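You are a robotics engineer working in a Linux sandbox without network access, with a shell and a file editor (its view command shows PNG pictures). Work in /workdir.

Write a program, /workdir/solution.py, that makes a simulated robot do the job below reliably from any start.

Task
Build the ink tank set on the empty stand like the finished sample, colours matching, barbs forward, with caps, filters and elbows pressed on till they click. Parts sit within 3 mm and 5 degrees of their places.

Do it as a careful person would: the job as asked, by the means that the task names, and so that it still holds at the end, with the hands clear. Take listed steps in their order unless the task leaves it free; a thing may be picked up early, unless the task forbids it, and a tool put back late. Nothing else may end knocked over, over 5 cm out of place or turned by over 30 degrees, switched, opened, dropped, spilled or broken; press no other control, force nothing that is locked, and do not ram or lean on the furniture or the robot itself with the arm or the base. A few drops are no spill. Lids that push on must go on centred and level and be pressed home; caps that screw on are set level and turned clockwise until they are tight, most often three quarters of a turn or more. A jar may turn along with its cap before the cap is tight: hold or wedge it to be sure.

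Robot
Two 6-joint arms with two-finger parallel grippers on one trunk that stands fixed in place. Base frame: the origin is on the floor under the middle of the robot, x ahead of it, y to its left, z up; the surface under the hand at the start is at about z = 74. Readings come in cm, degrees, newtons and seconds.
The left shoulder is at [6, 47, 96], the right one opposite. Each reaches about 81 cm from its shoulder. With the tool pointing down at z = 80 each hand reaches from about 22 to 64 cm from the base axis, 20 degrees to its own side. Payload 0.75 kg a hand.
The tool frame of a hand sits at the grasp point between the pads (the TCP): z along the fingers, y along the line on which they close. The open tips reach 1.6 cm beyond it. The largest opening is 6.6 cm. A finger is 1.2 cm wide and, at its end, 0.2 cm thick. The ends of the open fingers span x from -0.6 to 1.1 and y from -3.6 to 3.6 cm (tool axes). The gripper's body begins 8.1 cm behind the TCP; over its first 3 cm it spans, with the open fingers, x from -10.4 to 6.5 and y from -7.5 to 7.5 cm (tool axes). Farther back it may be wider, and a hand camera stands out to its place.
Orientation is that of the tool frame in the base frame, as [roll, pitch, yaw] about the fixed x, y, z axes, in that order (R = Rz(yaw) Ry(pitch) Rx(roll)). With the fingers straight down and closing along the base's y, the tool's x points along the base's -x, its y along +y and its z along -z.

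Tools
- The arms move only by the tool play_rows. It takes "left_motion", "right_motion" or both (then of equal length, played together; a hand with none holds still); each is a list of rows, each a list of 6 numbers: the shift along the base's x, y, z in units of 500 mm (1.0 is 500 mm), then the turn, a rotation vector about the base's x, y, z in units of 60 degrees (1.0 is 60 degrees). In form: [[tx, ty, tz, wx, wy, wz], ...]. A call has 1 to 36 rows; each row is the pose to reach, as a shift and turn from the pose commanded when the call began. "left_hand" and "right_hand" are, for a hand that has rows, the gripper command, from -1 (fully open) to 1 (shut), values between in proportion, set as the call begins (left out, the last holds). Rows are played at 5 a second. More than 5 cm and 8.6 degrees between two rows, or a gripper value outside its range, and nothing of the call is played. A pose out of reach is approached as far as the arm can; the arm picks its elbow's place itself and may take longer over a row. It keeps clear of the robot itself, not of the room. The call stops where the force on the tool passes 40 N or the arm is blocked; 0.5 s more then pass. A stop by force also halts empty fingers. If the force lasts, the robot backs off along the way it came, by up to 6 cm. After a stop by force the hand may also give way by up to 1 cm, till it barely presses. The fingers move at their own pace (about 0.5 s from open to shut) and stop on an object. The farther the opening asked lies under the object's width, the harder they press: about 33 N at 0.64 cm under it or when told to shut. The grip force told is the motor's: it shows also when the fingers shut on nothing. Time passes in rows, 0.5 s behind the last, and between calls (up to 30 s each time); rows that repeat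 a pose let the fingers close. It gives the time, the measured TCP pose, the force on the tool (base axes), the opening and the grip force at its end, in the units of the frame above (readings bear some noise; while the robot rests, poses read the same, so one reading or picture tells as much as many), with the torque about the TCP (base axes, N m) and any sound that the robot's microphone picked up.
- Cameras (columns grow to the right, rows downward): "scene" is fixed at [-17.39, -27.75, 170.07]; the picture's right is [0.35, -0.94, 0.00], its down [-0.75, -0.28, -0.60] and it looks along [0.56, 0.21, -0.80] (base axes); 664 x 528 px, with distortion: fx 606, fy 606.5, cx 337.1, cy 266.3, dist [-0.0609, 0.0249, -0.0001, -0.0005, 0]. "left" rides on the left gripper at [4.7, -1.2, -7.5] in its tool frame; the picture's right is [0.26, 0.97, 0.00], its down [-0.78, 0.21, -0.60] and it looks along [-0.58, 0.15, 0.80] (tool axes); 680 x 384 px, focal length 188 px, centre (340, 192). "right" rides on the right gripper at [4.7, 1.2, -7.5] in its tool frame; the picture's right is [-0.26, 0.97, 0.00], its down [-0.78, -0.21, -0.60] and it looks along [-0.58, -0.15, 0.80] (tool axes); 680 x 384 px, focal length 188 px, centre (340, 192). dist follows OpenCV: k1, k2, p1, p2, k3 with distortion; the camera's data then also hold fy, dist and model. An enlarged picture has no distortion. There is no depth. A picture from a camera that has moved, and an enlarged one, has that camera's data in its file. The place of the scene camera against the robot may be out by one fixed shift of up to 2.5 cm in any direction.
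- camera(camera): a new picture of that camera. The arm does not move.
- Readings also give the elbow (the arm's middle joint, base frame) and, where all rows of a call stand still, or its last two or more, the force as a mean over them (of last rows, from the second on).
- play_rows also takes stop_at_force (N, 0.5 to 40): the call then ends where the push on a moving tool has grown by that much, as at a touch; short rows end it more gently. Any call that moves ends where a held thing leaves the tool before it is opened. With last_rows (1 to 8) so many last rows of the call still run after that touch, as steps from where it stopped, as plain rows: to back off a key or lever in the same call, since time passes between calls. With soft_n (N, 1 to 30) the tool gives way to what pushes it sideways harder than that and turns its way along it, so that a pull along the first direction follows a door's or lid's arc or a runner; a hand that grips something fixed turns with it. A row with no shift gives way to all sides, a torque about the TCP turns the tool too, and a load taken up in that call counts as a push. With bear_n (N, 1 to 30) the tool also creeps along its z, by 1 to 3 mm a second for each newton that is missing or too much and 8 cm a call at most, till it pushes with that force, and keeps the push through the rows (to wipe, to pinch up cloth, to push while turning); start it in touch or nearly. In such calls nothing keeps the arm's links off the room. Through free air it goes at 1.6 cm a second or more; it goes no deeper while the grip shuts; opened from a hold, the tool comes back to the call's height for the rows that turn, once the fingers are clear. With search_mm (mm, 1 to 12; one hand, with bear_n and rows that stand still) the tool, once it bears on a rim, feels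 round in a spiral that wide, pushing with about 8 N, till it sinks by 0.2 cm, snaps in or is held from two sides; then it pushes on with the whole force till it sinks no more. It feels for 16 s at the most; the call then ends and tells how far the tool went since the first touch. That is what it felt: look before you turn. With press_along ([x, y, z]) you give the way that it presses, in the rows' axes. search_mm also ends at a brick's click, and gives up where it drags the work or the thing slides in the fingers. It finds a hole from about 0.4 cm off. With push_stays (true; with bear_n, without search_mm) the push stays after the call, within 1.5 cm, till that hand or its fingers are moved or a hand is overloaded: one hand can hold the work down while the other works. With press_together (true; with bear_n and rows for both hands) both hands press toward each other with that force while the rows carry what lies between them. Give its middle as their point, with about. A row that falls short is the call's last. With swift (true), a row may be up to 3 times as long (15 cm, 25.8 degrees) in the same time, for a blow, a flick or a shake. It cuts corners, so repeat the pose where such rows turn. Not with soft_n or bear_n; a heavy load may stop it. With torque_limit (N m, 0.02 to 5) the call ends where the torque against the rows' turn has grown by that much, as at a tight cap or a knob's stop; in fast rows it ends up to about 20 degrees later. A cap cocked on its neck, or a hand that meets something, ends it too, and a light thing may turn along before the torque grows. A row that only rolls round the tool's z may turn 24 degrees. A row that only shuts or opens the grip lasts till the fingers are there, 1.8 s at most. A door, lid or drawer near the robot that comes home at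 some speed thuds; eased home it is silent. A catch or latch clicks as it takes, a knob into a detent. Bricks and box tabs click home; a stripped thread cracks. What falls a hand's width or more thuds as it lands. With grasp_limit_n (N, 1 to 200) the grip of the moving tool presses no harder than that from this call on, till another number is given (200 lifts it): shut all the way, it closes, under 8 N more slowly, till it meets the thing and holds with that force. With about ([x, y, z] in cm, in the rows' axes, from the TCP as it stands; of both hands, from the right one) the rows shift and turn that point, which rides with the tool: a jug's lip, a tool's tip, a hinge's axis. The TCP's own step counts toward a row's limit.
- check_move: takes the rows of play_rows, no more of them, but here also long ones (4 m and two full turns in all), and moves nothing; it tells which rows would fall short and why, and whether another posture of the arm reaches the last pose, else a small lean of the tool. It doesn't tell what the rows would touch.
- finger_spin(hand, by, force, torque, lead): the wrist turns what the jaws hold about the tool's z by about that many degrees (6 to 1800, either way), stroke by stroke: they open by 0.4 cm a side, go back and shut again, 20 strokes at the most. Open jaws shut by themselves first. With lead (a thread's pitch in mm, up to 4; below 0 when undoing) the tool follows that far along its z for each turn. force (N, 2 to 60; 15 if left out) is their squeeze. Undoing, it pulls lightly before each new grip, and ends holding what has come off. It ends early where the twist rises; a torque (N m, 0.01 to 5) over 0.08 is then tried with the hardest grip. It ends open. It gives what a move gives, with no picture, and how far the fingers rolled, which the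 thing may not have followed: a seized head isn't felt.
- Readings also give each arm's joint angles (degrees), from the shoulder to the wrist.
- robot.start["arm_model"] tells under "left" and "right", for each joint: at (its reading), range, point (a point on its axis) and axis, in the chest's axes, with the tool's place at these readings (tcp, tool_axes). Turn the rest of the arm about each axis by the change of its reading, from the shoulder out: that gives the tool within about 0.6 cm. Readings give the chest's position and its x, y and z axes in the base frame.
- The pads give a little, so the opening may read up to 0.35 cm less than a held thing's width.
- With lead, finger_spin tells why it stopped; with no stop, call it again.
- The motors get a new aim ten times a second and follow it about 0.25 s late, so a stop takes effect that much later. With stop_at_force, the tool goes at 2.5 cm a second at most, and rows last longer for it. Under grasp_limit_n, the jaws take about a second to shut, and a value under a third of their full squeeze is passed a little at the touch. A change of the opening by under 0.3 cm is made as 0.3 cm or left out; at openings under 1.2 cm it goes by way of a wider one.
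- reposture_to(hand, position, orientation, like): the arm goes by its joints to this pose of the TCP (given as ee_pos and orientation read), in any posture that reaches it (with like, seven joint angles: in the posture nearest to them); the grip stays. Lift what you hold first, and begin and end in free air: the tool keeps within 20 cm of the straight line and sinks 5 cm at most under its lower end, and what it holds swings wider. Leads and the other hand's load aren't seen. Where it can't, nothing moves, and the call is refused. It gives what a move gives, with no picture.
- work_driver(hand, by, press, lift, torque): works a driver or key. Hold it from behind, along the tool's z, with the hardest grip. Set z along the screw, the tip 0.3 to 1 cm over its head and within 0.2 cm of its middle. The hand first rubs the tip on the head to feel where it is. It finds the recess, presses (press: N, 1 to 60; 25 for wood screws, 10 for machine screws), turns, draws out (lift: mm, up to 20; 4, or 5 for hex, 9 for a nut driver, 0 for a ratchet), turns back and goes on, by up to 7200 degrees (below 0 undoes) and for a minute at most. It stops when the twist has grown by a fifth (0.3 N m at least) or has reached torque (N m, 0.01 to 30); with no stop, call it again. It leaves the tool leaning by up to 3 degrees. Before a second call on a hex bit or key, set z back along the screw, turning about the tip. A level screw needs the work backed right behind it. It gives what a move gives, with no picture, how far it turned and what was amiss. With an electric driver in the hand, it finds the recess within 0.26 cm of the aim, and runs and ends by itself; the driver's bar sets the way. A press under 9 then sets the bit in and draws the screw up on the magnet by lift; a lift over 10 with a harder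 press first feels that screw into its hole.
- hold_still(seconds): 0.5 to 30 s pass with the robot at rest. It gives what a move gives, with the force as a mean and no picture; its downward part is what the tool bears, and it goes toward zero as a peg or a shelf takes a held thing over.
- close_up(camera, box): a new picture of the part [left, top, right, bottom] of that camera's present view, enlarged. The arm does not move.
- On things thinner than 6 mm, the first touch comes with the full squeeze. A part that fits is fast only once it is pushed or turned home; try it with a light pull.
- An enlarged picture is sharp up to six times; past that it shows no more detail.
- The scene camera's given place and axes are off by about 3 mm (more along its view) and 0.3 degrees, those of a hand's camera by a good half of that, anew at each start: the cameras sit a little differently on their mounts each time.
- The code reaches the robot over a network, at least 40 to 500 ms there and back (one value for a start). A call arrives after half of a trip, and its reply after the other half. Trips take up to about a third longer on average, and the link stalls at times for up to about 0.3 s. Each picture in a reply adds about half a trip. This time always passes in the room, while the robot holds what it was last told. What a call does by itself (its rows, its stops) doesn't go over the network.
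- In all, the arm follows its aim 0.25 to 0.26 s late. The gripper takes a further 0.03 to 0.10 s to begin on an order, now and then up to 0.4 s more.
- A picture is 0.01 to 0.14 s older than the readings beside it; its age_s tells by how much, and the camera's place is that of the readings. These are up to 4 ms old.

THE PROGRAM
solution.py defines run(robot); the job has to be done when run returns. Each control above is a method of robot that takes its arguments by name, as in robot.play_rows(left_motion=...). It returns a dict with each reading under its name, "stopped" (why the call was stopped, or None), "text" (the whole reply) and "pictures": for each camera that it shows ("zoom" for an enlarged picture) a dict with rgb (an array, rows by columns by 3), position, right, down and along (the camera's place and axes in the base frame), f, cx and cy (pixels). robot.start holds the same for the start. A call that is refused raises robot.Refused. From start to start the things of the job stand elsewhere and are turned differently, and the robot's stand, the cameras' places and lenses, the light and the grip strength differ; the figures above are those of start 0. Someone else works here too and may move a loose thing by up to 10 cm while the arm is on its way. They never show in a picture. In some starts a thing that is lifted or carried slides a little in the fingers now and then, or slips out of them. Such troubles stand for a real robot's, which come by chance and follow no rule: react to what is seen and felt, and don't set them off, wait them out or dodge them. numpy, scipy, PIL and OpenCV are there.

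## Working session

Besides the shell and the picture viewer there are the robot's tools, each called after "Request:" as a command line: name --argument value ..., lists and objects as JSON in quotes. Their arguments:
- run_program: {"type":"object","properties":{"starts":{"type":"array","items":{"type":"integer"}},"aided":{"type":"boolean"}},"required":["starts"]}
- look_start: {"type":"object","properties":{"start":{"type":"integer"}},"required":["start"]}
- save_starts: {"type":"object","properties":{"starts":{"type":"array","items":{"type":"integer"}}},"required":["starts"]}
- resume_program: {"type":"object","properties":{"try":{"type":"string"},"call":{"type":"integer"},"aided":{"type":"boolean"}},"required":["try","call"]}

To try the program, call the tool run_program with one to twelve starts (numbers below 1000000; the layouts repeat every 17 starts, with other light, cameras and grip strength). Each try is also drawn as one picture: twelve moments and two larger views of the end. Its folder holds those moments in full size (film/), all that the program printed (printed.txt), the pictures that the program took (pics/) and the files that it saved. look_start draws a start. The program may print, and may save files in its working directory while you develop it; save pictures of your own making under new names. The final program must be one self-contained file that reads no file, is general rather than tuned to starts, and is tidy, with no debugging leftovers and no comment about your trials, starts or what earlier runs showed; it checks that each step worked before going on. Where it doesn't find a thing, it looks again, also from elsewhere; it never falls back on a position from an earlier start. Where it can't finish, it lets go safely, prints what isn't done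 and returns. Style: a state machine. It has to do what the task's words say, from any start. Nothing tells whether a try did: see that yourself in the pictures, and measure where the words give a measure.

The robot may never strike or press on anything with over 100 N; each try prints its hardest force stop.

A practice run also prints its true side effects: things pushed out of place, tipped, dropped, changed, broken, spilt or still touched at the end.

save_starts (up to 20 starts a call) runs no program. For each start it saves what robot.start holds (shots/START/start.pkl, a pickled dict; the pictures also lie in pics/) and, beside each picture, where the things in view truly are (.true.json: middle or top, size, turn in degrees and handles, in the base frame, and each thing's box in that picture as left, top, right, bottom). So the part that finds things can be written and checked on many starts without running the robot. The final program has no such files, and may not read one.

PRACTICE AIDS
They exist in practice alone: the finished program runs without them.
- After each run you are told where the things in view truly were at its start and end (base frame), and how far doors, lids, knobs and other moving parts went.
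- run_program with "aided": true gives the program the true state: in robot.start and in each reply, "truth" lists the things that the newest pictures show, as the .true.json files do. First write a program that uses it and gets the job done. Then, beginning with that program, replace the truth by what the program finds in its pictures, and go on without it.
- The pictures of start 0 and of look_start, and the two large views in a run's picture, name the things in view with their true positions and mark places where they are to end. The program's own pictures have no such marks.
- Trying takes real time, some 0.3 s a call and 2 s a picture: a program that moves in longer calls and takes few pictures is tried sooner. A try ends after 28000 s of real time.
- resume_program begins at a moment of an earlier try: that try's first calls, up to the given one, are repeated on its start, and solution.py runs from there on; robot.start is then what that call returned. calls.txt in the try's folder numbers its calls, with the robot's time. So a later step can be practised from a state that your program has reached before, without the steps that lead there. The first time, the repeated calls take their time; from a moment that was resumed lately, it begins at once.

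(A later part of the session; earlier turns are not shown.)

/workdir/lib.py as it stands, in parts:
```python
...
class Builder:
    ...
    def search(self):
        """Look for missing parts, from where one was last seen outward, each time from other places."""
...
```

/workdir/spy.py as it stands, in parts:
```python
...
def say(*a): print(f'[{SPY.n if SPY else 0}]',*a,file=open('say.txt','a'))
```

```bash
cd /workdir; cat ins.py; cat > ins2.py <<'EOF'
import re,sys,glob,collections,numpy as np
np.set_printoptions(precision=2,suppress=True)
S=collections.defaultdict(list)
for f in sum((sorted(glob.glob(f'runs/{a}_*/say.txt')) for a in sys.argv[1:]),[]):
    cur=None
    for l in open(f):
        m=re.search(r'plan \w+ (\w+) .*?\| ([lr])([\d.]+) .*?> \[.*?\] h(-?\d+) l(\d+)',l)
        if m: key=(m[1],m[2]); h,lean=int(m[4]),int(m[5])
        m=re.search(r' (over|sunk|felt|lowered) \[(.*?)\]',l)
        if m:
            v=np.array(m[2].split(),float)
            if m[1]=='over': cur=dict(felt=False,rim=None,h=h,lean=lean)
            elif cur is not None:
                if m[1]=='felt': cur['felt']=True; cur['rim']=cur['last']
                cur['last']=v
        if cur and re.search(r'\] (PRESS|BACK_OFF)',l): cur['ok']='PRESS' in l; S[key].append(cur); cur=None
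for k in sorted(S):
    L=S[k]; d=np.array([c['last'][:2] for c in L if c['ok'] and not c['felt']]); fe=np.array([c['last'][:2] for c in L if c['ok'] and c['felt']]).reshape(-1,2); r=np.array([c['rim'][:2] for c in L if c['felt']]).reshape(-1,2)
    print(k,len(L),'fail',sum(not c['ok'] for c in L),'| direct',len(d),d.mean(0),d.std(0),*(('| rim',len(r),np.median(r,0),'| after',np.median(fe,0)) if len(fe) else ()))
EOF
python3 ins2.py 023 024
```

```text
"""insert statistics: ins.py NNN..."""
import sys,glob,re,numpy as np,collections
np.set_printoptions(precision=1,suppress=True,linewidth=200)
R=[]
for p in sys.argv[1:]:
  for f in sorted(glob.glob(f'runs/{p}_*/say.txt')):
    cur=None
    for l in open(f):
        m=re.search(r'plan (\w+) (\w+) .*?\| ([lr])',l)
        if m: kind,side=m[2],m[3]
        m=re.match(r'\[(\d+)\]\s+(over|sunk|felt) \[(.*?)\]',l)
        if m:
            v=np.array(m[3].split(),float)
            if m[2]=='over': cur=dict(f=f[5:16],n=m[1],kind=kind,side=side,over=v,sunk=[],felt=None); R.append(cur)
            elif m[2]=='sunk': cur['sunk'].append(v)
            else: cur['felt']=v
for kind in('tank','cap','filter','elbow'):
    for side in 'lr':
        S=[r for r in R if r['kind']==kind and r['side']==side and r['sunk']]
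        if not S: continue
        H=np.array([r['sunk'][0][:3] for r in S if r['felt'] is None]).reshape(-1,3)
        print(kind,side,len(S),'direct',len(H),H.mean(0),H.std(0),'over z',np.mean([r['over'][2] for r in S]).round(1),np.std([r['over'][2] for r in S]).round(1))
        for r in S:
            if r['felt'] is not None: print('    ',r['f'],r['n'],r['over'][:3],r['sunk'][0][:3],r['sunk'][-1][:3],r['felt'][:3])
('cap', 'l') 15 fail 0 | direct 14 [-0.75  0.89] [0.56 0.39] | rim 1 [-0.5  0.1] | after [-0.2  0.1]
('cap', 'r') 62 fail 1 | direct 48 [-0.93 -0.9 ] [0.45 0.5 ] | rim 14 [0.7 0.9] | after [-0.4 -0.1]
('elbow', 'l') 30 fail 0 | direct 19 [-0.53  0.44] [0.22 0.21] | rim 11 [ 1.  -0.7] | after [-0.3  0.2]
('elbow', 'r') 41 fail 3 | direct 26 [-0.78 -0.29] [0.28 0.2 ] | rim 15 [1.  0.2] | after [-0.6 -0.1]
('filter', 'l') 18 fail 0 | direct 16 [-0.14  1.3 ] [0.45 0.31] | rim 2 [0.3 0. ] | after [ 2.65 -0.45]
('filter', 'r') 57 fail 0 | direct 46 [-0.13 -1.01] [0.5  0.62] | rim 11 [0.9 0.2] | after [1.7 0.4]
('plate', 'l') 14 fail 2 | direct 12 [-0.83  1.36] [0.33 0.61]
('plate', 'r') 7 fail 0 | direct 6 [-0.85 -1.2 ] [0.44 0.29] | rim 1 [0.7 1.1] | after [ 0.9 -3.2]
('tank', 'l') 69 fail 4 | direct 62 [-1.02  1.41] [0.82 0.93] | rim 7 [-0.5 -0.1] | after [-2.7  1. ]
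('tank', 'r') 17 fail 0 | direct 17 [-0.94 -0.61] [0.61 0.58]
```

```bash
cd /workdir && wc -l src/*.py && cat mk.sh mklib.sh e13.py && ls runs | tail -20
```

```text
  103 src/a_base.py
   63 src/b_kin.py
  142 src/c_shape.py
  222 src/d_models.py
  184 src/e_view.py
  224 src/f_arm.py
   34 src/g_cal.py
  147 src/h_bench.py
  125 src/i_sight.py
  133 src/j_find.py
  129 src/k_plan.py
  404 src/m_main.py
 1910 total
#!/bin/sh
# mk.sh [exp.py] [rundir call [state]]  -> dev solution.py
cd /workdir; ./mklib.sh; cat lib.py spy.py dev.py $1 > solution.py
if [ -n "$2" ]; then echo "STATE='$(grep "^$3 $4" runs/$2/states.txt | head -1)'" >> solution.py; fi; python3 -c "import solution"
#!/bin/sh
cd /workdir && cat src/[a-z]_*.py > lib.py
def stop_when(b,state): return SPY.t>2400 or sum(b.setbacks.values())>12
023_start34
023_start35
023_start36
023_start37
023_start38
023_start40
023_start44
023_start47
024_start39
024_start41
024_start42
024_start43
024_start45
024_start46
024_start48
024_start49
024_start50
024_start52
024_start57
025_start52
```

```bash
cd /workdir && cat src/a_base.py src/b_kin.py src/c_shape.py src/d_models.py
```

```text
import collections
import contextlib
import functools
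import itertools
import re

import cv2
import numpy as np
from scipy.spatial import ConvexHull, KDTree
from scipy.spatial.transform import Rotation

# ----------------------------------------------------------------------------
# Poses. Lengths are in cm; a pose is a 4 x 4 matrix, or a stack of them. A step
# is a shift followed by a rotation vector in radians.
# ----------------------------------------------------------------------------

DEG = np.pi / 180
EX, EY, EZ = np.eye(3)
norm, inv = np.linalg.norm, np.linalg.inv


def unit(v):
    return v / np.maximum(norm(v, axis=-1, keepdims=True), 1e-12)


def pose(rotation=np.eye(3), position=(0, 0, 0)):
    T = np.zeros(np.broadcast_shapes(np.shape(rotation)[:-2], np.shape(position)[:-1]) + (4, 4))
    T[..., :3, :3], T[..., :3, 3], T[..., 3, 3] = rotation, position, 1
    return T


def shift(x=0.0, y=0.0, z=0.0):
    return pose(position=np.stack(np.broadcast_arrays(x, y, z), -1))


def turn(axis, degrees):
    """Turn about the axis 'x', 'y' or 'z'."""
    i, j = {"x": (1, 2), "y": (2, 0), "z": (0, 1)}[axis]
    angle = np.radians(degrees)
    T = np.zeros(angle.shape + (4, 4)) + np.eye(4)
    T[..., i, i] = T[..., j, j] = np.cos(angle)
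    T[..., j, i], T[..., i, j] = np.sin(angle), -np.sin(angle)
    return T


def apply(T, points):
    points = np.asarray(points, float)
    if points.ndim == 1:
        return T[..., :3, :3] @ points + T[..., :3, 3]
    return points @ T[..., :3, :3].swapaxes(-1, -2) + T[..., None, :3, 3]


def nudged(T, step):
    """T shifted by the step, and turned by it about its own origin."""
    step = np.array(step, float)
    rotation = Rotation.from_rotvec(step[..., 3:].reshape(-1, 3)).as_matrix().reshape(step.shape[:-1] + (3, 3))
    return pose(rotation @ T[..., :3, :3], T[..., :3, 3] + step[..., :3])


def step_between(A, B):
    """The step for which nudged(A, step) is B."""
    way = B[..., :3, 3] - A[..., :3, 3]
    rotation = B[..., :3, :3] @ A[..., :3, :3].swapaxes(-1, -2)
    return np.concatenate([way, Rotation.from_matrix(rotation.reshape(-1, 3, 3)).as_rotvec().reshape(way.shape)], -1)


def doubt(cm, degrees):
    """Covariance of a step from its standard deviations, one or three of each."""
    return np.diag(np.r_[np.ones(3) * cm, np.ones(3) * degrees * DEG] ** 2)


def carried(covariance, frame, point):
    """The covariance of a step of frame, in its own axes, as that of a step about point."""
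    A = np.kron(np.eye(2), frame[:3, :3])
    A[:3, 3:] = np.cross(frame[:3, :3].T, point - frame[:3, 3]).T
    return A @ covariance @ A.T


def heading(v):
    return np.arctan2(v[..., 1], v[..., 0]) / DEG


def yaw_of(T):
    return heading(T[..., :3, 0])


def tilt_of(T):
    return np.arccos(np.clip(T[..., 2, 2], -1, 1)) / DEG


def wrap(degrees):
    return (degrees + 180) % 360 - 180


def standing(x, y, z, yaw):
    return shift(x, y, z) @ turn("z", yaw)


def grid(*axes):
    """Every combination of the axes' values, as one flat array for each axis."""
    return [a.ravel() for a in np.meshgrid(*axes, indexing="ij")]


# ----------------------------------------------------------------------------
# Kinematics of one arm, from its shoulder. Joint readings are in degrees: waist,
# shoulder, elbow, forearm roll, wrist, hand roll. errors says how the real arm
# differs from its readings, in units of ERROR_SCALE.
# ----------------------------------------------------------------------------

UPPER_ARM, FOREARM, HAND_LENGTH = np.hypot(30, 6), 30.0, 20.0
CRANK = np.arctan2(6, 30) / DEG
JOINT_LOW = np.array([-100, -60, 24, -110, 10, -173])
JOINT_HIGH = np.array([100, 68, 170, 110, 124, 173])
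ERROR_SCALE = np.r_[1.5, 1.5, 1.5, 4, 3, 3,           # joint zeros
                    0, 0.15, 0.3, 1, 1, 0,            # sag per N m
                    0.5, 0.5,                         # link lengths
                    0.5, 0.5, 0.5, 0.6 * DEG, 0.6 * DEG, 0,  # seat of the arm
                    0.3, 0.3, 0.3, DEG, DEG, 0]       # seat of the hand
NO_ERRORS = 0 * ERROR_SCALE


def loads(q):
    """The torques of the arm's weight on its joints, in N m."""
    _, shoulder, elbow, roll, wrist, _ = np.moveaxis(q * DEG, -1, 0)
    out, up = np.sin(shoulder + elbow), np.cos(shoulder + elbow)
    on_elbow = 3.9 * out + 0.84 * (out * np.cos(wrist) + up * np.sin(wrist) * np.cos(roll))
    return np.stack([0 * up, 6.8 * np.sin(shoulder + CRANK * DEG) + on_elbow, on_elbow,
                     -0.84 * out * np.sin(wrist) * np.sin(roll),
                     0.84 * (up * np.sin(wrist) + out * np.cos(wrist) * np.cos(roll)), 0 * up], -1)


def chain(q, errors=NO_ERRORS):
    """The tool's pose at the joint readings q."""
    zero, sag, stretch, seat, hand = np.split(errors * ERROR_SCALE, [6, 12, 14, 20], -1)
    a = np.moveaxis(q + zero + sag * loads(q), -1, 0)
    return (nudged(pose(), seat) @ turn("z", a[0])
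            @ turn("y", a[1] + CRANK) @ shift(z=UPPER_ARM + stretch[..., 0])
            @ turn("y", a[2] - CRANK) @ shift(z=FOREARM + stretch[..., 1])
            @ turn("z", a[3]) @ turn("y", a[4]) @ turn("z", a[5]) @ nudged(shift(z=HAND_LENGTH), hand))


def joints_for(T, errors=NO_ERRORS):
    """Joint readings (elbow up, wrist bent down) for a tool pose; NaN where it is too far."""
    zero, sag, stretch, seat, hand = np.split(errors * ERROR_SCALE, [6, 12, 14, 20])
    upper, fore = stretch + (UPPER_ARM, FOREARM)
    wrist = inv(nudged(pose(), seat)) @ T @ inv(nudged(shift(z=HAND_LENGTH), hand))
    w = wrist[..., :3, 3]
    cosine = ((w * w).sum(-1) - upper ** 2 - fore ** 2) / (2 * upper * fore)
    bend = np.arccos(np.where(abs(cosine) < 1, cosine, np.nan))
    slope = (np.arctan2(norm(w[..., :2], axis=-1), w[..., 2])
             - np.arctan2(fore * np.sin(bend), upper + fore * cosine))
    M = turn("y", -(slope + bend) / DEG) @ turn("z", -heading(w)) @ wrist
    a = np.stack([heading(w) * DEG, slope, bend, np.arctan2(M[..., 1, 2], M[..., 0, 2]),
                  np.arccos(np.clip(M[..., 2, 2], -1, 1)), np.arctan2(M[..., 2, 1], -M[..., 2, 0])], -1)
    q = unloaded = a / DEG + (0, -CRANK, CRANK, 0, 0, 0) - zero
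    for _ in range(3):
        q = unloaded - sag * loads(q)
    return q


def strain(q):
    """0 for an easy posture, growing toward the joints' limits, infinite beyond them."""
    room = np.nan_to_num(np.minimum(q - JOINT_LOW, JOINT_HIGH - q), nan=-1) / (10, 10, 25, 60, 30, 15)
    return np.where(room.min(-1) > 0, (np.maximum(1 - room, 0) ** 2).sum(-1), np.inf)


# ----------------------------------------------------------------------------
# Shapes: points on the edges that a camera can see, and convex solids.
# ----------------------------------------------------------------------------

def corners(low, high):
    return np.array(list(itertools.product(*zip(low, high))), float)


class Shape:
    def __init__(self, spacing=0.25):
        self.spacing = spacing
        self.sharp = np.zeros((0, 6))    # point, direction
        self.curved = np.zeros((0, 12))  # axis point, axis, radius, slope, side, outward
        self.solids = []                 # planes (normal, offset) of each convex solid
        self.vertices = np.zeros((0, 3))

    def _along(self, length):
        count = max(1, int(length / self.spacing + 0.537))
        return ((np.arange(count) + 0.5) / count)[:, None]

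    def solid(self, points):
        planes = np.unique(np.round(ConvexHull(points).equations, 5), axis=0)
        self.solids.append(planes)
        self.vertices = np.vstack([self.vertices, points])
        self.low, self.high = self.vertices.min(0), self.vertices.max(0)
        self.middle = (self.low + self.high) / 2
        self.radius = norm(self.vertices - self.middle, axis=1).max()
        return self

    def block(self, low, high):
        return self.solid(corners(low, high))

    def line(self, a, b):
        a, b = np.array(a, float), np.array(b, float)
        points = a + self._along(norm(b - a)) * (b - a)
        self.sharp = np.vstack([self.sharp, np.c_[points, np.tile(unit(b - a), (len(points), 1))]])

    def frame(self, low, high):
        """The edges of a box, or of a rectangle if the box is flat."""
        for a, b in itertools.combinations(np.unique(corners(low, high), axis=0), 2):
            if np.count_nonzero(a != b) == 1:
                self.line(a, b)

    def ring(self, T, radius, height):
        angle = 2 * np.pi * self._along(max(2 * np.pi * radius, 14 * self.spacing))
        c, s = np.cos(angle), np.sin(angle)
        points = apply(T, np.c_[radius * c, radius * s, height + 0 * c])
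        self.sharp = np.vstack([self.sharp, np.c_[points, np.c_[-s, c, 0 * c] @ T[:3, :3].T]])
        return self

    def flanks(self, a, b, ra, rb, outward=(0, 0, 0)):
        """The two outlines of a cone; with outward, only those on that quarter of it."""
        for t, side in itertools.product(self._along(norm(b - a))[:, 0], (-1, 1)):
            row = np.r_[a + t * (b - a), unit(b - a), ra + t * (rb - ra), (rb - ra) / norm(b - a), side, outward]
            self.curved = np.vstack([self.curved, row])

    def turned(self, T, profile, smooth=()):
        """A round body about the z axis of T, from its (radius, height) profile; smooth corners show no edge."""
        angle = np.arange(16) * np.pi / 8
        circle = np.c_[np.cos(angle), np.sin(angle), 0 * angle]
        for radius, height in np.delete(profile, np.array(smooth, int), 0):
            self.ring(T, radius, height)
        for (ra, ha), (rb, hb) in zip(profile, profile[1:]):
            self.flanks(apply(T, ha * EZ), apply(T, hb * EZ), ra, rb)
        return self.solid(np.vstack([apply(T, r * circle + h * EZ) for r, h in profile]))

    def rounded_box(self, low, high, radius):
        inner = corners(np.add(low, radius), np.subtract(high, radius))
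        sides = np.sign(inner - inner.mean(0))
        for i, j in itertools.combinations(range(8), 2):
            if np.count_nonzero(sides[i] != sides[j]) == 1:
                self.flanks(inner[i], inner[j], radius, radius, unit(sides[i] + sides[j]))
        return self.solid(np.vstack([inner + radius * sides * axis for axis in np.eye(3)]))

    def include(self, other, T):
        """Add another shape at pose T."""
        for name in ("sharp", "curved"):
            rows = getattr(other, name).copy()
            rows[:, :3] = apply(T, rows[:, :3])
            for k in range(3, rows.shape[1], 6):
                rows[:, k:k + 3] = rows[:, k:k + 3] @ T[:3, :3].T
            setattr(self, name, np.vstack([getattr(self, name), rows]))
        self.solid(apply(T, other.vertices))
        self.solids[-1:] = [planes @ inv(T) for planes in other.solids]
        return self

    def hides(self, points, eye, grow=-0.004):
        """Which of the points cannot be seen from eye."""
        hidden = np.zeros(len(points), bool)
        for planes in self.solids:
            at_point = points @ planes[:, :3].T + planes[:, 3] - grow
            rate = planes[:, :3] @ eye + planes[:, 3] - grow - at_point
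            cross = -at_point / np.where(rate == 0, 1e-12, rate)
            enter = np.where(rate < 0, cross, 0).max(1, initial=0)
            leave = np.where(rate >= 0, cross, 1).min(1, initial=1)
            hidden |= enter < leave
        return hidden

    def distance(self, points):
        """A lower bound of each point's distance; negative inside."""
        return np.min([(points @ planes[:, :3].T + planes[:, 3]).max(1) for planes in self.solids], axis=0)

    def nearest(self, points, limit=4.0):
        """The distance of the nearest of the points, up to limit."""
        close = ((points > self.low - limit) & (points < self.high + limit)).all(1)
        return self.distance(points[close]).min(initial=limit)

    def box(self, margin=0.0):
        return corners(self.low - margin, self.high + margin)

    def surface(self):
        """Points spread over the outside."""
        step = 4 * self.spacing
        points = np.stack(grid(*(np.linspace(a, b, int((b - a) / step) + 2) for a, b in zip(self.low, self.high))), 1)
        distance = self.distance(points)
        points = np.vstack([self.vertices, points[(distance < 0.3 * step) & (distance > -0.7 * step)]])
        return points[np.unique(np.round(2 * points / step), axis=0, return_index=True)[1]]

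    def inside(self):
        """Points spread through the bulk."""
        points = np.stack(grid(*np.linspace(self.low, self.high, 11).T), 1)
        return points[self.distance(points) < -0.15]

    def outline(self, eye):
        """Points and directions of all edges as seen from eye, and which of them show."""
        centre, axis, outward = self.curved[:, :3], self.curved[:, 3:6], self.curved[:, 9:]
        radius, slope, side = (self.curved[:, k:k + 1] for k in (6, 7, 8))
        height = ((eye - centre) * axis).sum(1, keepdims=True)
        across = eye - centre - height * axis
        cosine = (radius + slope * height) / np.maximum(norm(across, axis=1, keepdims=True), 1e-9)
        sine = side * np.sqrt(np.maximum(1 - cosine ** 2, 0))
        normal = cosine * unit(across) + sine * np.cross(axis, unit(across))
        real = (abs(cosine[:, 0]) < 0.97) & (((normal * outward).sum(1) > 0.707) | ~outward.any(1))
        points = np.vstack([self.sharp[:, :3], centre + radius * normal])
        directions = np.vstack([self.sharp[:, 3:], unit(axis + slope * normal)])
        shows = np.r_[np.ones(len(self.sharp), bool), real]
        shows[shows] = ~self.hides(points[shows], eye)
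        return points, directions, shows


# ----------------------------------------------------------------------------
# The things of the job. Each has its origin under its middle (the stand: under
# the middle of its row of pockets), z up, and its front toward -x.
# ----------------------------------------------------------------------------

COLOURS = ("black", "blue", "red", "yellow")
POCKETS_Y = (-2.0, 2.0, -6.0, 6.0)  # from the middle outward, as they are filled
PEG_X, NECK_X, VENT_X = -4.43, -1.35, 1.45
PEG_RADIUS, NECK_RADIUS, VENT_RADIUS = 0.26, 0.49, 0.275
BOARD_TOP = 0.6


def spigot(radius, low, high, spacing=0.1):
    """An upright pin with a chamfered tip."""
    return Shape(spacing).turned(pose(), [(radius, low), (radius, high - 0.16), (radius - 0.08, high)], [1])


def stand_shape():
    front, back, side, foot, floor, ledge, top = -5.78, 2.945, 8.14, 0.2, 0.62, 1.317, 2.754
    pocket_x, pocket_y = 2.65, 1.853
    s = Shape(0.25).block((front, -side, foot), (-back, side, ledge)).block((-back, -side, foot), (back, side, floor))
    s.block((-back, -side, foot), (-pocket_x, side, top)).block((pocket_x, -side, foot), (back, side, top))
    walls = sorted([-side, side] + [y + d for y in POCKETS_Y for d in (-pocket_y, pocket_y)])
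    for a, b in zip(walls[::2], walls[1::2]):
        s.block((-back, a, foot), (back, b, top))
    section = [(front, foot), (front, ledge), (-back, ledge), (-back, top), (back, top), (back, foot)]
    for (x, z), (x2, z2) in zip(section, section[1:] + section[:1]):
        s.line((x, -side, z), (x, side, z))
        for y in (-side, side):
            s.line((x, y, z), (x2, y, z2))
    for y in POCKETS_Y:
        s.frame((-pocket_x, y - pocket_y, floor), (pocket_x, y + pocket_y, top))
        s.frame((front, y - 1.658, 0.365), (front, y + 1.658, 1.248))  # the label
        s.include(PEG, shift(PEG_X, y))
    return s


def tank_shape():
    s = Shape(0.25).rounded_box((-2.6, -1.8, 0), (2.6, 1.8, 8.08), 0.22)
    for side in (-1, 1):  # the ink behind the walls
        s.frame((-2.456, side * 1.8, 0.18), (2.456, side * 1.8, 7.03))
        s.frame((side * 2.6, -1.66, 0.18), (side * 2.6, 1.66, 7.03))
    s.include(spigot(NECK_RADIUS, 8.08, 9.66), shift(NECK_X))
    return s.include(spigot(VENT_RADIUS, 8.08, 9.66), shift(VENT_X))


def plate_shape():
    low, high = (-2.8, -8.05, 0), (2.8, 8.05, 0.75)
    s = Shape(0.25).block(low, high)
    s.frame(low, high)
    for y in POCKETS_Y:
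        s.ring(shift(NECK_X, y), NECK_RADIUS + 0.1, 0.75)
        s.ring(shift(VENT_X, y), VENT_RADIUS + 0.11, 0.75)
    return s.include(Shape(0.12).rounded_box((-0.39, -1.12, 0.5), (0.39, 1.12, 2.25), 0.25), pose())


def cap_shape():
    return Shape(0.08).turned(pose(), [(0.8, 0), (0.8, 1.47), (0.595, 1.69)]).ring(pose(), NECK_RADIUS + 0.03, 0)


def filter_shape():
    s = Shape(0.08).turned(pose(), [(0.594, 0), (0.594, 0.87)]).turned(pose(), [(0.834, 1.01), (0.834, 1.87)])
    return s.turned(pose(), [(0.195, 2.07), (0.162, 2.566)]).ring(pose(), VENT_RADIUS + 0.03, 0)


def elbow_shape():
    s = Shape(0.08).turned(pose(), [(0.65, 0), (0.65, 0.9)]).ring(pose(), PEG_RADIUS + 0.03, 0)
    s.rounded_box((-0.65, -0.65, 0.8), (0.65, 0.65, 2.04), 0.22)
    barb = shift(z=1.44) @ turn("y", -90)
    return s.turned(barb, [(0.24, 0.65), (0.24, 1.25)]).turned(barb, [(0.3, 1.25), (0.175, 1.75)])


def board_shape():
    s = Shape(0.13).block((-7.25, -9.4, 0), (7.25, 9.4, BOARD_TOP))
    s.frame((-7.25, -9.4, BOARD_TOP), (7.25, 9.4, BOARD_TOP))
    for x, y in zip(*grid((-4.6, 0, 4.6), (-6.9, -2.3, 2.3, 6.9))):
        radius = 0.18 if x else 0.376
        s.include(Shape(0.15).turned(pose(), [(radius, BOARD_TOP), (radius, 0.95)]), shift(x, y))
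    return s


def finger_shape():
    """The finger on the +y side, in the tool frame, with the gripper shut."""
    s = Shape(0.1)
    tip = np.array([(-0.145, -0.015, 1.6), (0.855, -0.015, 1.6), (0.855, 0.156, 1.6), (-0.145, 0.156, 1.6)])
    rise = np.array([(-0.365, 0.105, -1), (0.194, 0.105, -1), (0.199, 0.443, -1), (-0.365, 0.443, -1)])
    for k in range(4):
        s.line(tip[k], tip[k - 1])
        s.line(tip[k], tip[k] + 4.0 * rise[k])
    return s.solid(np.vstack([tip, tip + 7.5 * rise])).block((-1.8, 0.5, -9), (3.0, 2.6, -4.2))


TABLE = 74.0
PEG = spigot(PEG_RADIUS, 1.317, 2.166, 0.12)
STAND, FINGER = stand_shape(), finger_shape()
FINGERTIP = np.array([0.36, 0, 1.6])
HAND = (Shape().block((-4, -7.5, -13), (4, 7.5, -8.1)).block((-10.4, -3.5, -14), (6.5, 3.5, -8.1))
        .block((3.2, -2.8, -9), (6.3, 2.8, -6.2)).block((-3.5, -4, -23), (3.5, 4, -13)))
TRUNK = Shape().block((-20, -70, 0), (17.5, 70, 87))

# The workplace, measured from the stand: where the hands keep out, and where loose parts can be.
FIXTURES = [Shape(0.45).block((8.5, -4, 4), (12, 5, 45)),    # monitor
            Shape(0.45).block((15, -60, 0), (17, 55, 20)),   # back of the desk
            Shape(0.45).block((-30, -65, 0), (15, -63, 30)),  # wall
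            Shape(0.3).block((4, -17.5, 0), (10, -11.5, 6)),  # funnel
            Shape(0.3).block((3.3, -39.2, 0), (11, -31.2, 10)),  # glass
            Shape(0.3).block((4, -53, 0), (15, -43, 4.5)),   # socket
            Shape(0.3).block((3.5, 33, 0), (15, 54, 7)),     # printer's tray
            Shape(0.25).block((-1.3, 12, 0), (9, 29.7, 5.8)).block((2.5, 12.6, 0), (8.4, 29, 14.4))]  # sample
TANK_ZONE = Shape(0.45).block((-26, -12, 9), (8, 50, 9.6))


@functools.lru_cache(8)
def fingers(gap):
    return Shape().include(FINGER, shift(y=gap / 2)).include(FINGER, shift(y=-gap / 2) @ np.diag([1.0, -1, 1, 1]))


def gripping(point, yaw, lean):
    """The tool with its fingertips at point, leaning from the vertical so that it points toward yaw."""
    return pose(position=point) @ turn("z", yaw) @ turn("y", 180 - lean) @ shift(*-FINGERTIP)


def clearances(tool, gap, cloud):
    """How far the fingers, and the rest of the hand, keep off a cloud of points."""
    near = apply(inv(tool), cloud[norm(cloud - apply(tool, -8 * EZ), axis=1) < 17])
    near[:, 1] = abs(near[:, 1])
    return FINGER.nearest(near - gap / 2 * EY), HAND.nearest(near)


def lowest(tools, gaps):
    """The heights of the lowest points of the fingers, and of the rest of the hand."""
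    up, height = tools[..., 2, :3].copy(), tools[..., 2, 3]
    up[..., 1] = -abs(up[..., 1])
    return height + (up @ FINGER.vertices.T).min(-1) + up[..., 1] * gaps / 2, height + (up @ HAND.vertices.T).min(-1)


# A way to grip a part: the point between the fingertips, the hand's yaws and its greatest lean, the width
# between the fingers, how unwelcome the hold is, and whether it will do for putting the part in its place.
Hold = collections.namedtuple("Hold", "point yaws lean width cost final", defaults=(0.0, True))
BITE = 0.25                   # how far the fingertips go beyond a hold's point
SPARE_GAPS = (1.4, 0.9, 0.5)  # by how much the fingers may open beyond its width


class Kind:
    """A kind of part: how it looks, how it can lie and be gripped, and where it goes on the stand.

    tumbles: the turns from upright that it can lie in. swatch: the piece of it that best shows its colour.
    seat: x and z of its place on the stand. entry: how far above that it meets its counterpart.
    post: the radius of the pin on a tank that it goes on. proof: the score of a fit that shows such a part.
    crown: for a part that clicks, the height of its top, how far from the middle to press on it, and with what gap.
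    """

    def __init__(self, name, shape, proof, holds=(), tumbles=(), colours=COLOURS, swatch=None, is_round=False,
                 seat=None, entry=None, crown=None, post=None):
        self.name, self.shape, self.colours, self.is_round = name, shape, colours, is_round
        self.swatches = [swatch or shape, shape]
        self.proof, self.seat, self.entry, self.crown, self.clicks = proof, seat, entry, crown, bool(crown)
        self.post = post and spigot(post, -0.75, entry, 0.05).block((-1, -1, -0.8), (1, 1, 0))
        self.spins = turn("z", np.arange(0, 360, 15 if is_round else 360))
        self.rests = np.array([shift(z=-apply(T, shape.vertices)[:, 2].min()) @ T for T in (pose(), *tumbles)])
        yaws = turn("z", np.arange(0, 360, min(20, 60 // shape.radius)))
        self.lies = [(yaws[:1] if is_round and abs(T[2, 2]) > 0.9 else yaws) @ T for T in self.rests]
        if not is_round:  # front and back are much alike, so each gets a fit of its own
            self.lies[:1] = np.array_split(self.lies[0], 2)
        ways = [(gripping(hold.point, yaw, lean) @ shift(z=BITE), hold)
                for hold in holds for yaw in hold.yaws for lean in range(-hold.lean, hold.lean + 1, 5)]
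        self.grasps = [(tool, hold) for tool, hold in ways
                       if all(min(clearances(tool, hold.width + spare, shape.surface)) > 0.1 for spare in SPARE_GAPS)]

    def spun_like(self, T, other):
        """The pose T, with a round part spun about its axis to face as at the other pose."""
        M = inv(T) @ other
        return T @ turn("z", self.is_round * np.arctan2(M[1, 0] - M[0, 1], M[0, 0] + M[1, 1]) / DEG)


ON_SIDE, ON_BACK, ON_FACE, ON_HEAD, ON_TIP = turn("x", (90, -90)), *turn("y", (90, -90, 180, 134))
TANK = Kind("tank", tank_shape(), 0.69, tumbles=(*ON_SIDE, ON_BACK, ON_FACE), seat=(0, 0.62), entry=2.13,
            swatch=Shape().include(spigot(NECK_RADIUS, 8.08, 9.66), shift(NECK_X)),
            holds=[Hold((0, 0, 7.0), (-90, 90), 170, 5.2), Hold((0, 0, 7.0), (0, 180), 170, 3.6),
                   Hold((NECK_X, 0, 8.9), range(0, 360, 15), 50, 0.97, 1.5)])
PLATE = Kind("plate", plate_shape(), 0.73, colours=("grey",), seat=(0, 8.7), entry=1.58,
             holds=[Hold((0, 0, 1.65), (0, 180), 60, 2.24), Hold((0, 0, 1.5), (-90, 90), 60, 0.78, final=False)])
CAP = Kind("cap", cap_shape(), 0.68, tumbles=(ON_BACK, ON_HEAD), is_round=True, seat=(NECK_X, 9.45), entry=0.83,
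           crown=(1.69, 0.22, 0), post=NECK_RADIUS, holds=[Hold((0, 0, 0.9), (0,), 180, 1.6)])
FILTER = Kind("filter", filter_shape(), 0.56, tumbles=(ON_BACK, ON_TIP), colours=("white",), is_round=True,
              seat=(VENT_X, 9.45), entry=0.83, crown=(1.95, 0.1, 0.8), post=VENT_RADIUS,
              holds=[Hold((0, 0, 1.5), (0,), 170, 1.7)])
ELBOW = Kind("elbow", elbow_shape(), 0.63, tumbles=(*ON_SIDE, ON_BACK, ON_HEAD), seat=(PEG_X, 1.37), entry=0.8,
             crown=(2.04, 0.22, 0),
             holds=[Hold((0, 0, 1.4), (0, 180), 180, 1.3), Hold((0, 0, 0.6), (-90, 90), 170, 1.3, 2.5, final=False),
                    Hold((-0.55, 0, 1.35), (-90, 90), 170, 2.4, 3.0, final=False)])
BOARD = Kind("peg board", board_shape(), 0.62, colours=("grey",))
LARGE, SMALL = (TANK, PLATE, BOARD), (CAP, FILTER, ELBOW)


class Slot:
    """A place in the set. T is its pose on the stand."""

    def __init__(self, kind, colour, y):
        self.kind, self.sort, self.T = kind, (colour, kind), shift(kind.seat[0], y, kind.seat[1])

    def __str__(self):
        return f"{self.sort[0]} {self.kind.name}"


def all_slots(colours):
    """The places of the set whose pockets have these colours, in the order of building."""
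    def row(kind):
        return [Slot(kind, name if name in kind.colours else kind.colours[0], y) for name, y in zip(colours, POCKETS_Y)]

    return row(TANK) + [Slot(PLATE, "grey", 0)] + row(CAP) + row(FILTER) + row(ELBOW)


@functools.lru_cache(4)
def set_shape(slots):
    """The stand with those places filled."""
    shape = Shape().include(STAND, pose())
    for slot in slots:
        shape.include(slot.kind.shape, slot.T)
    return shape
```

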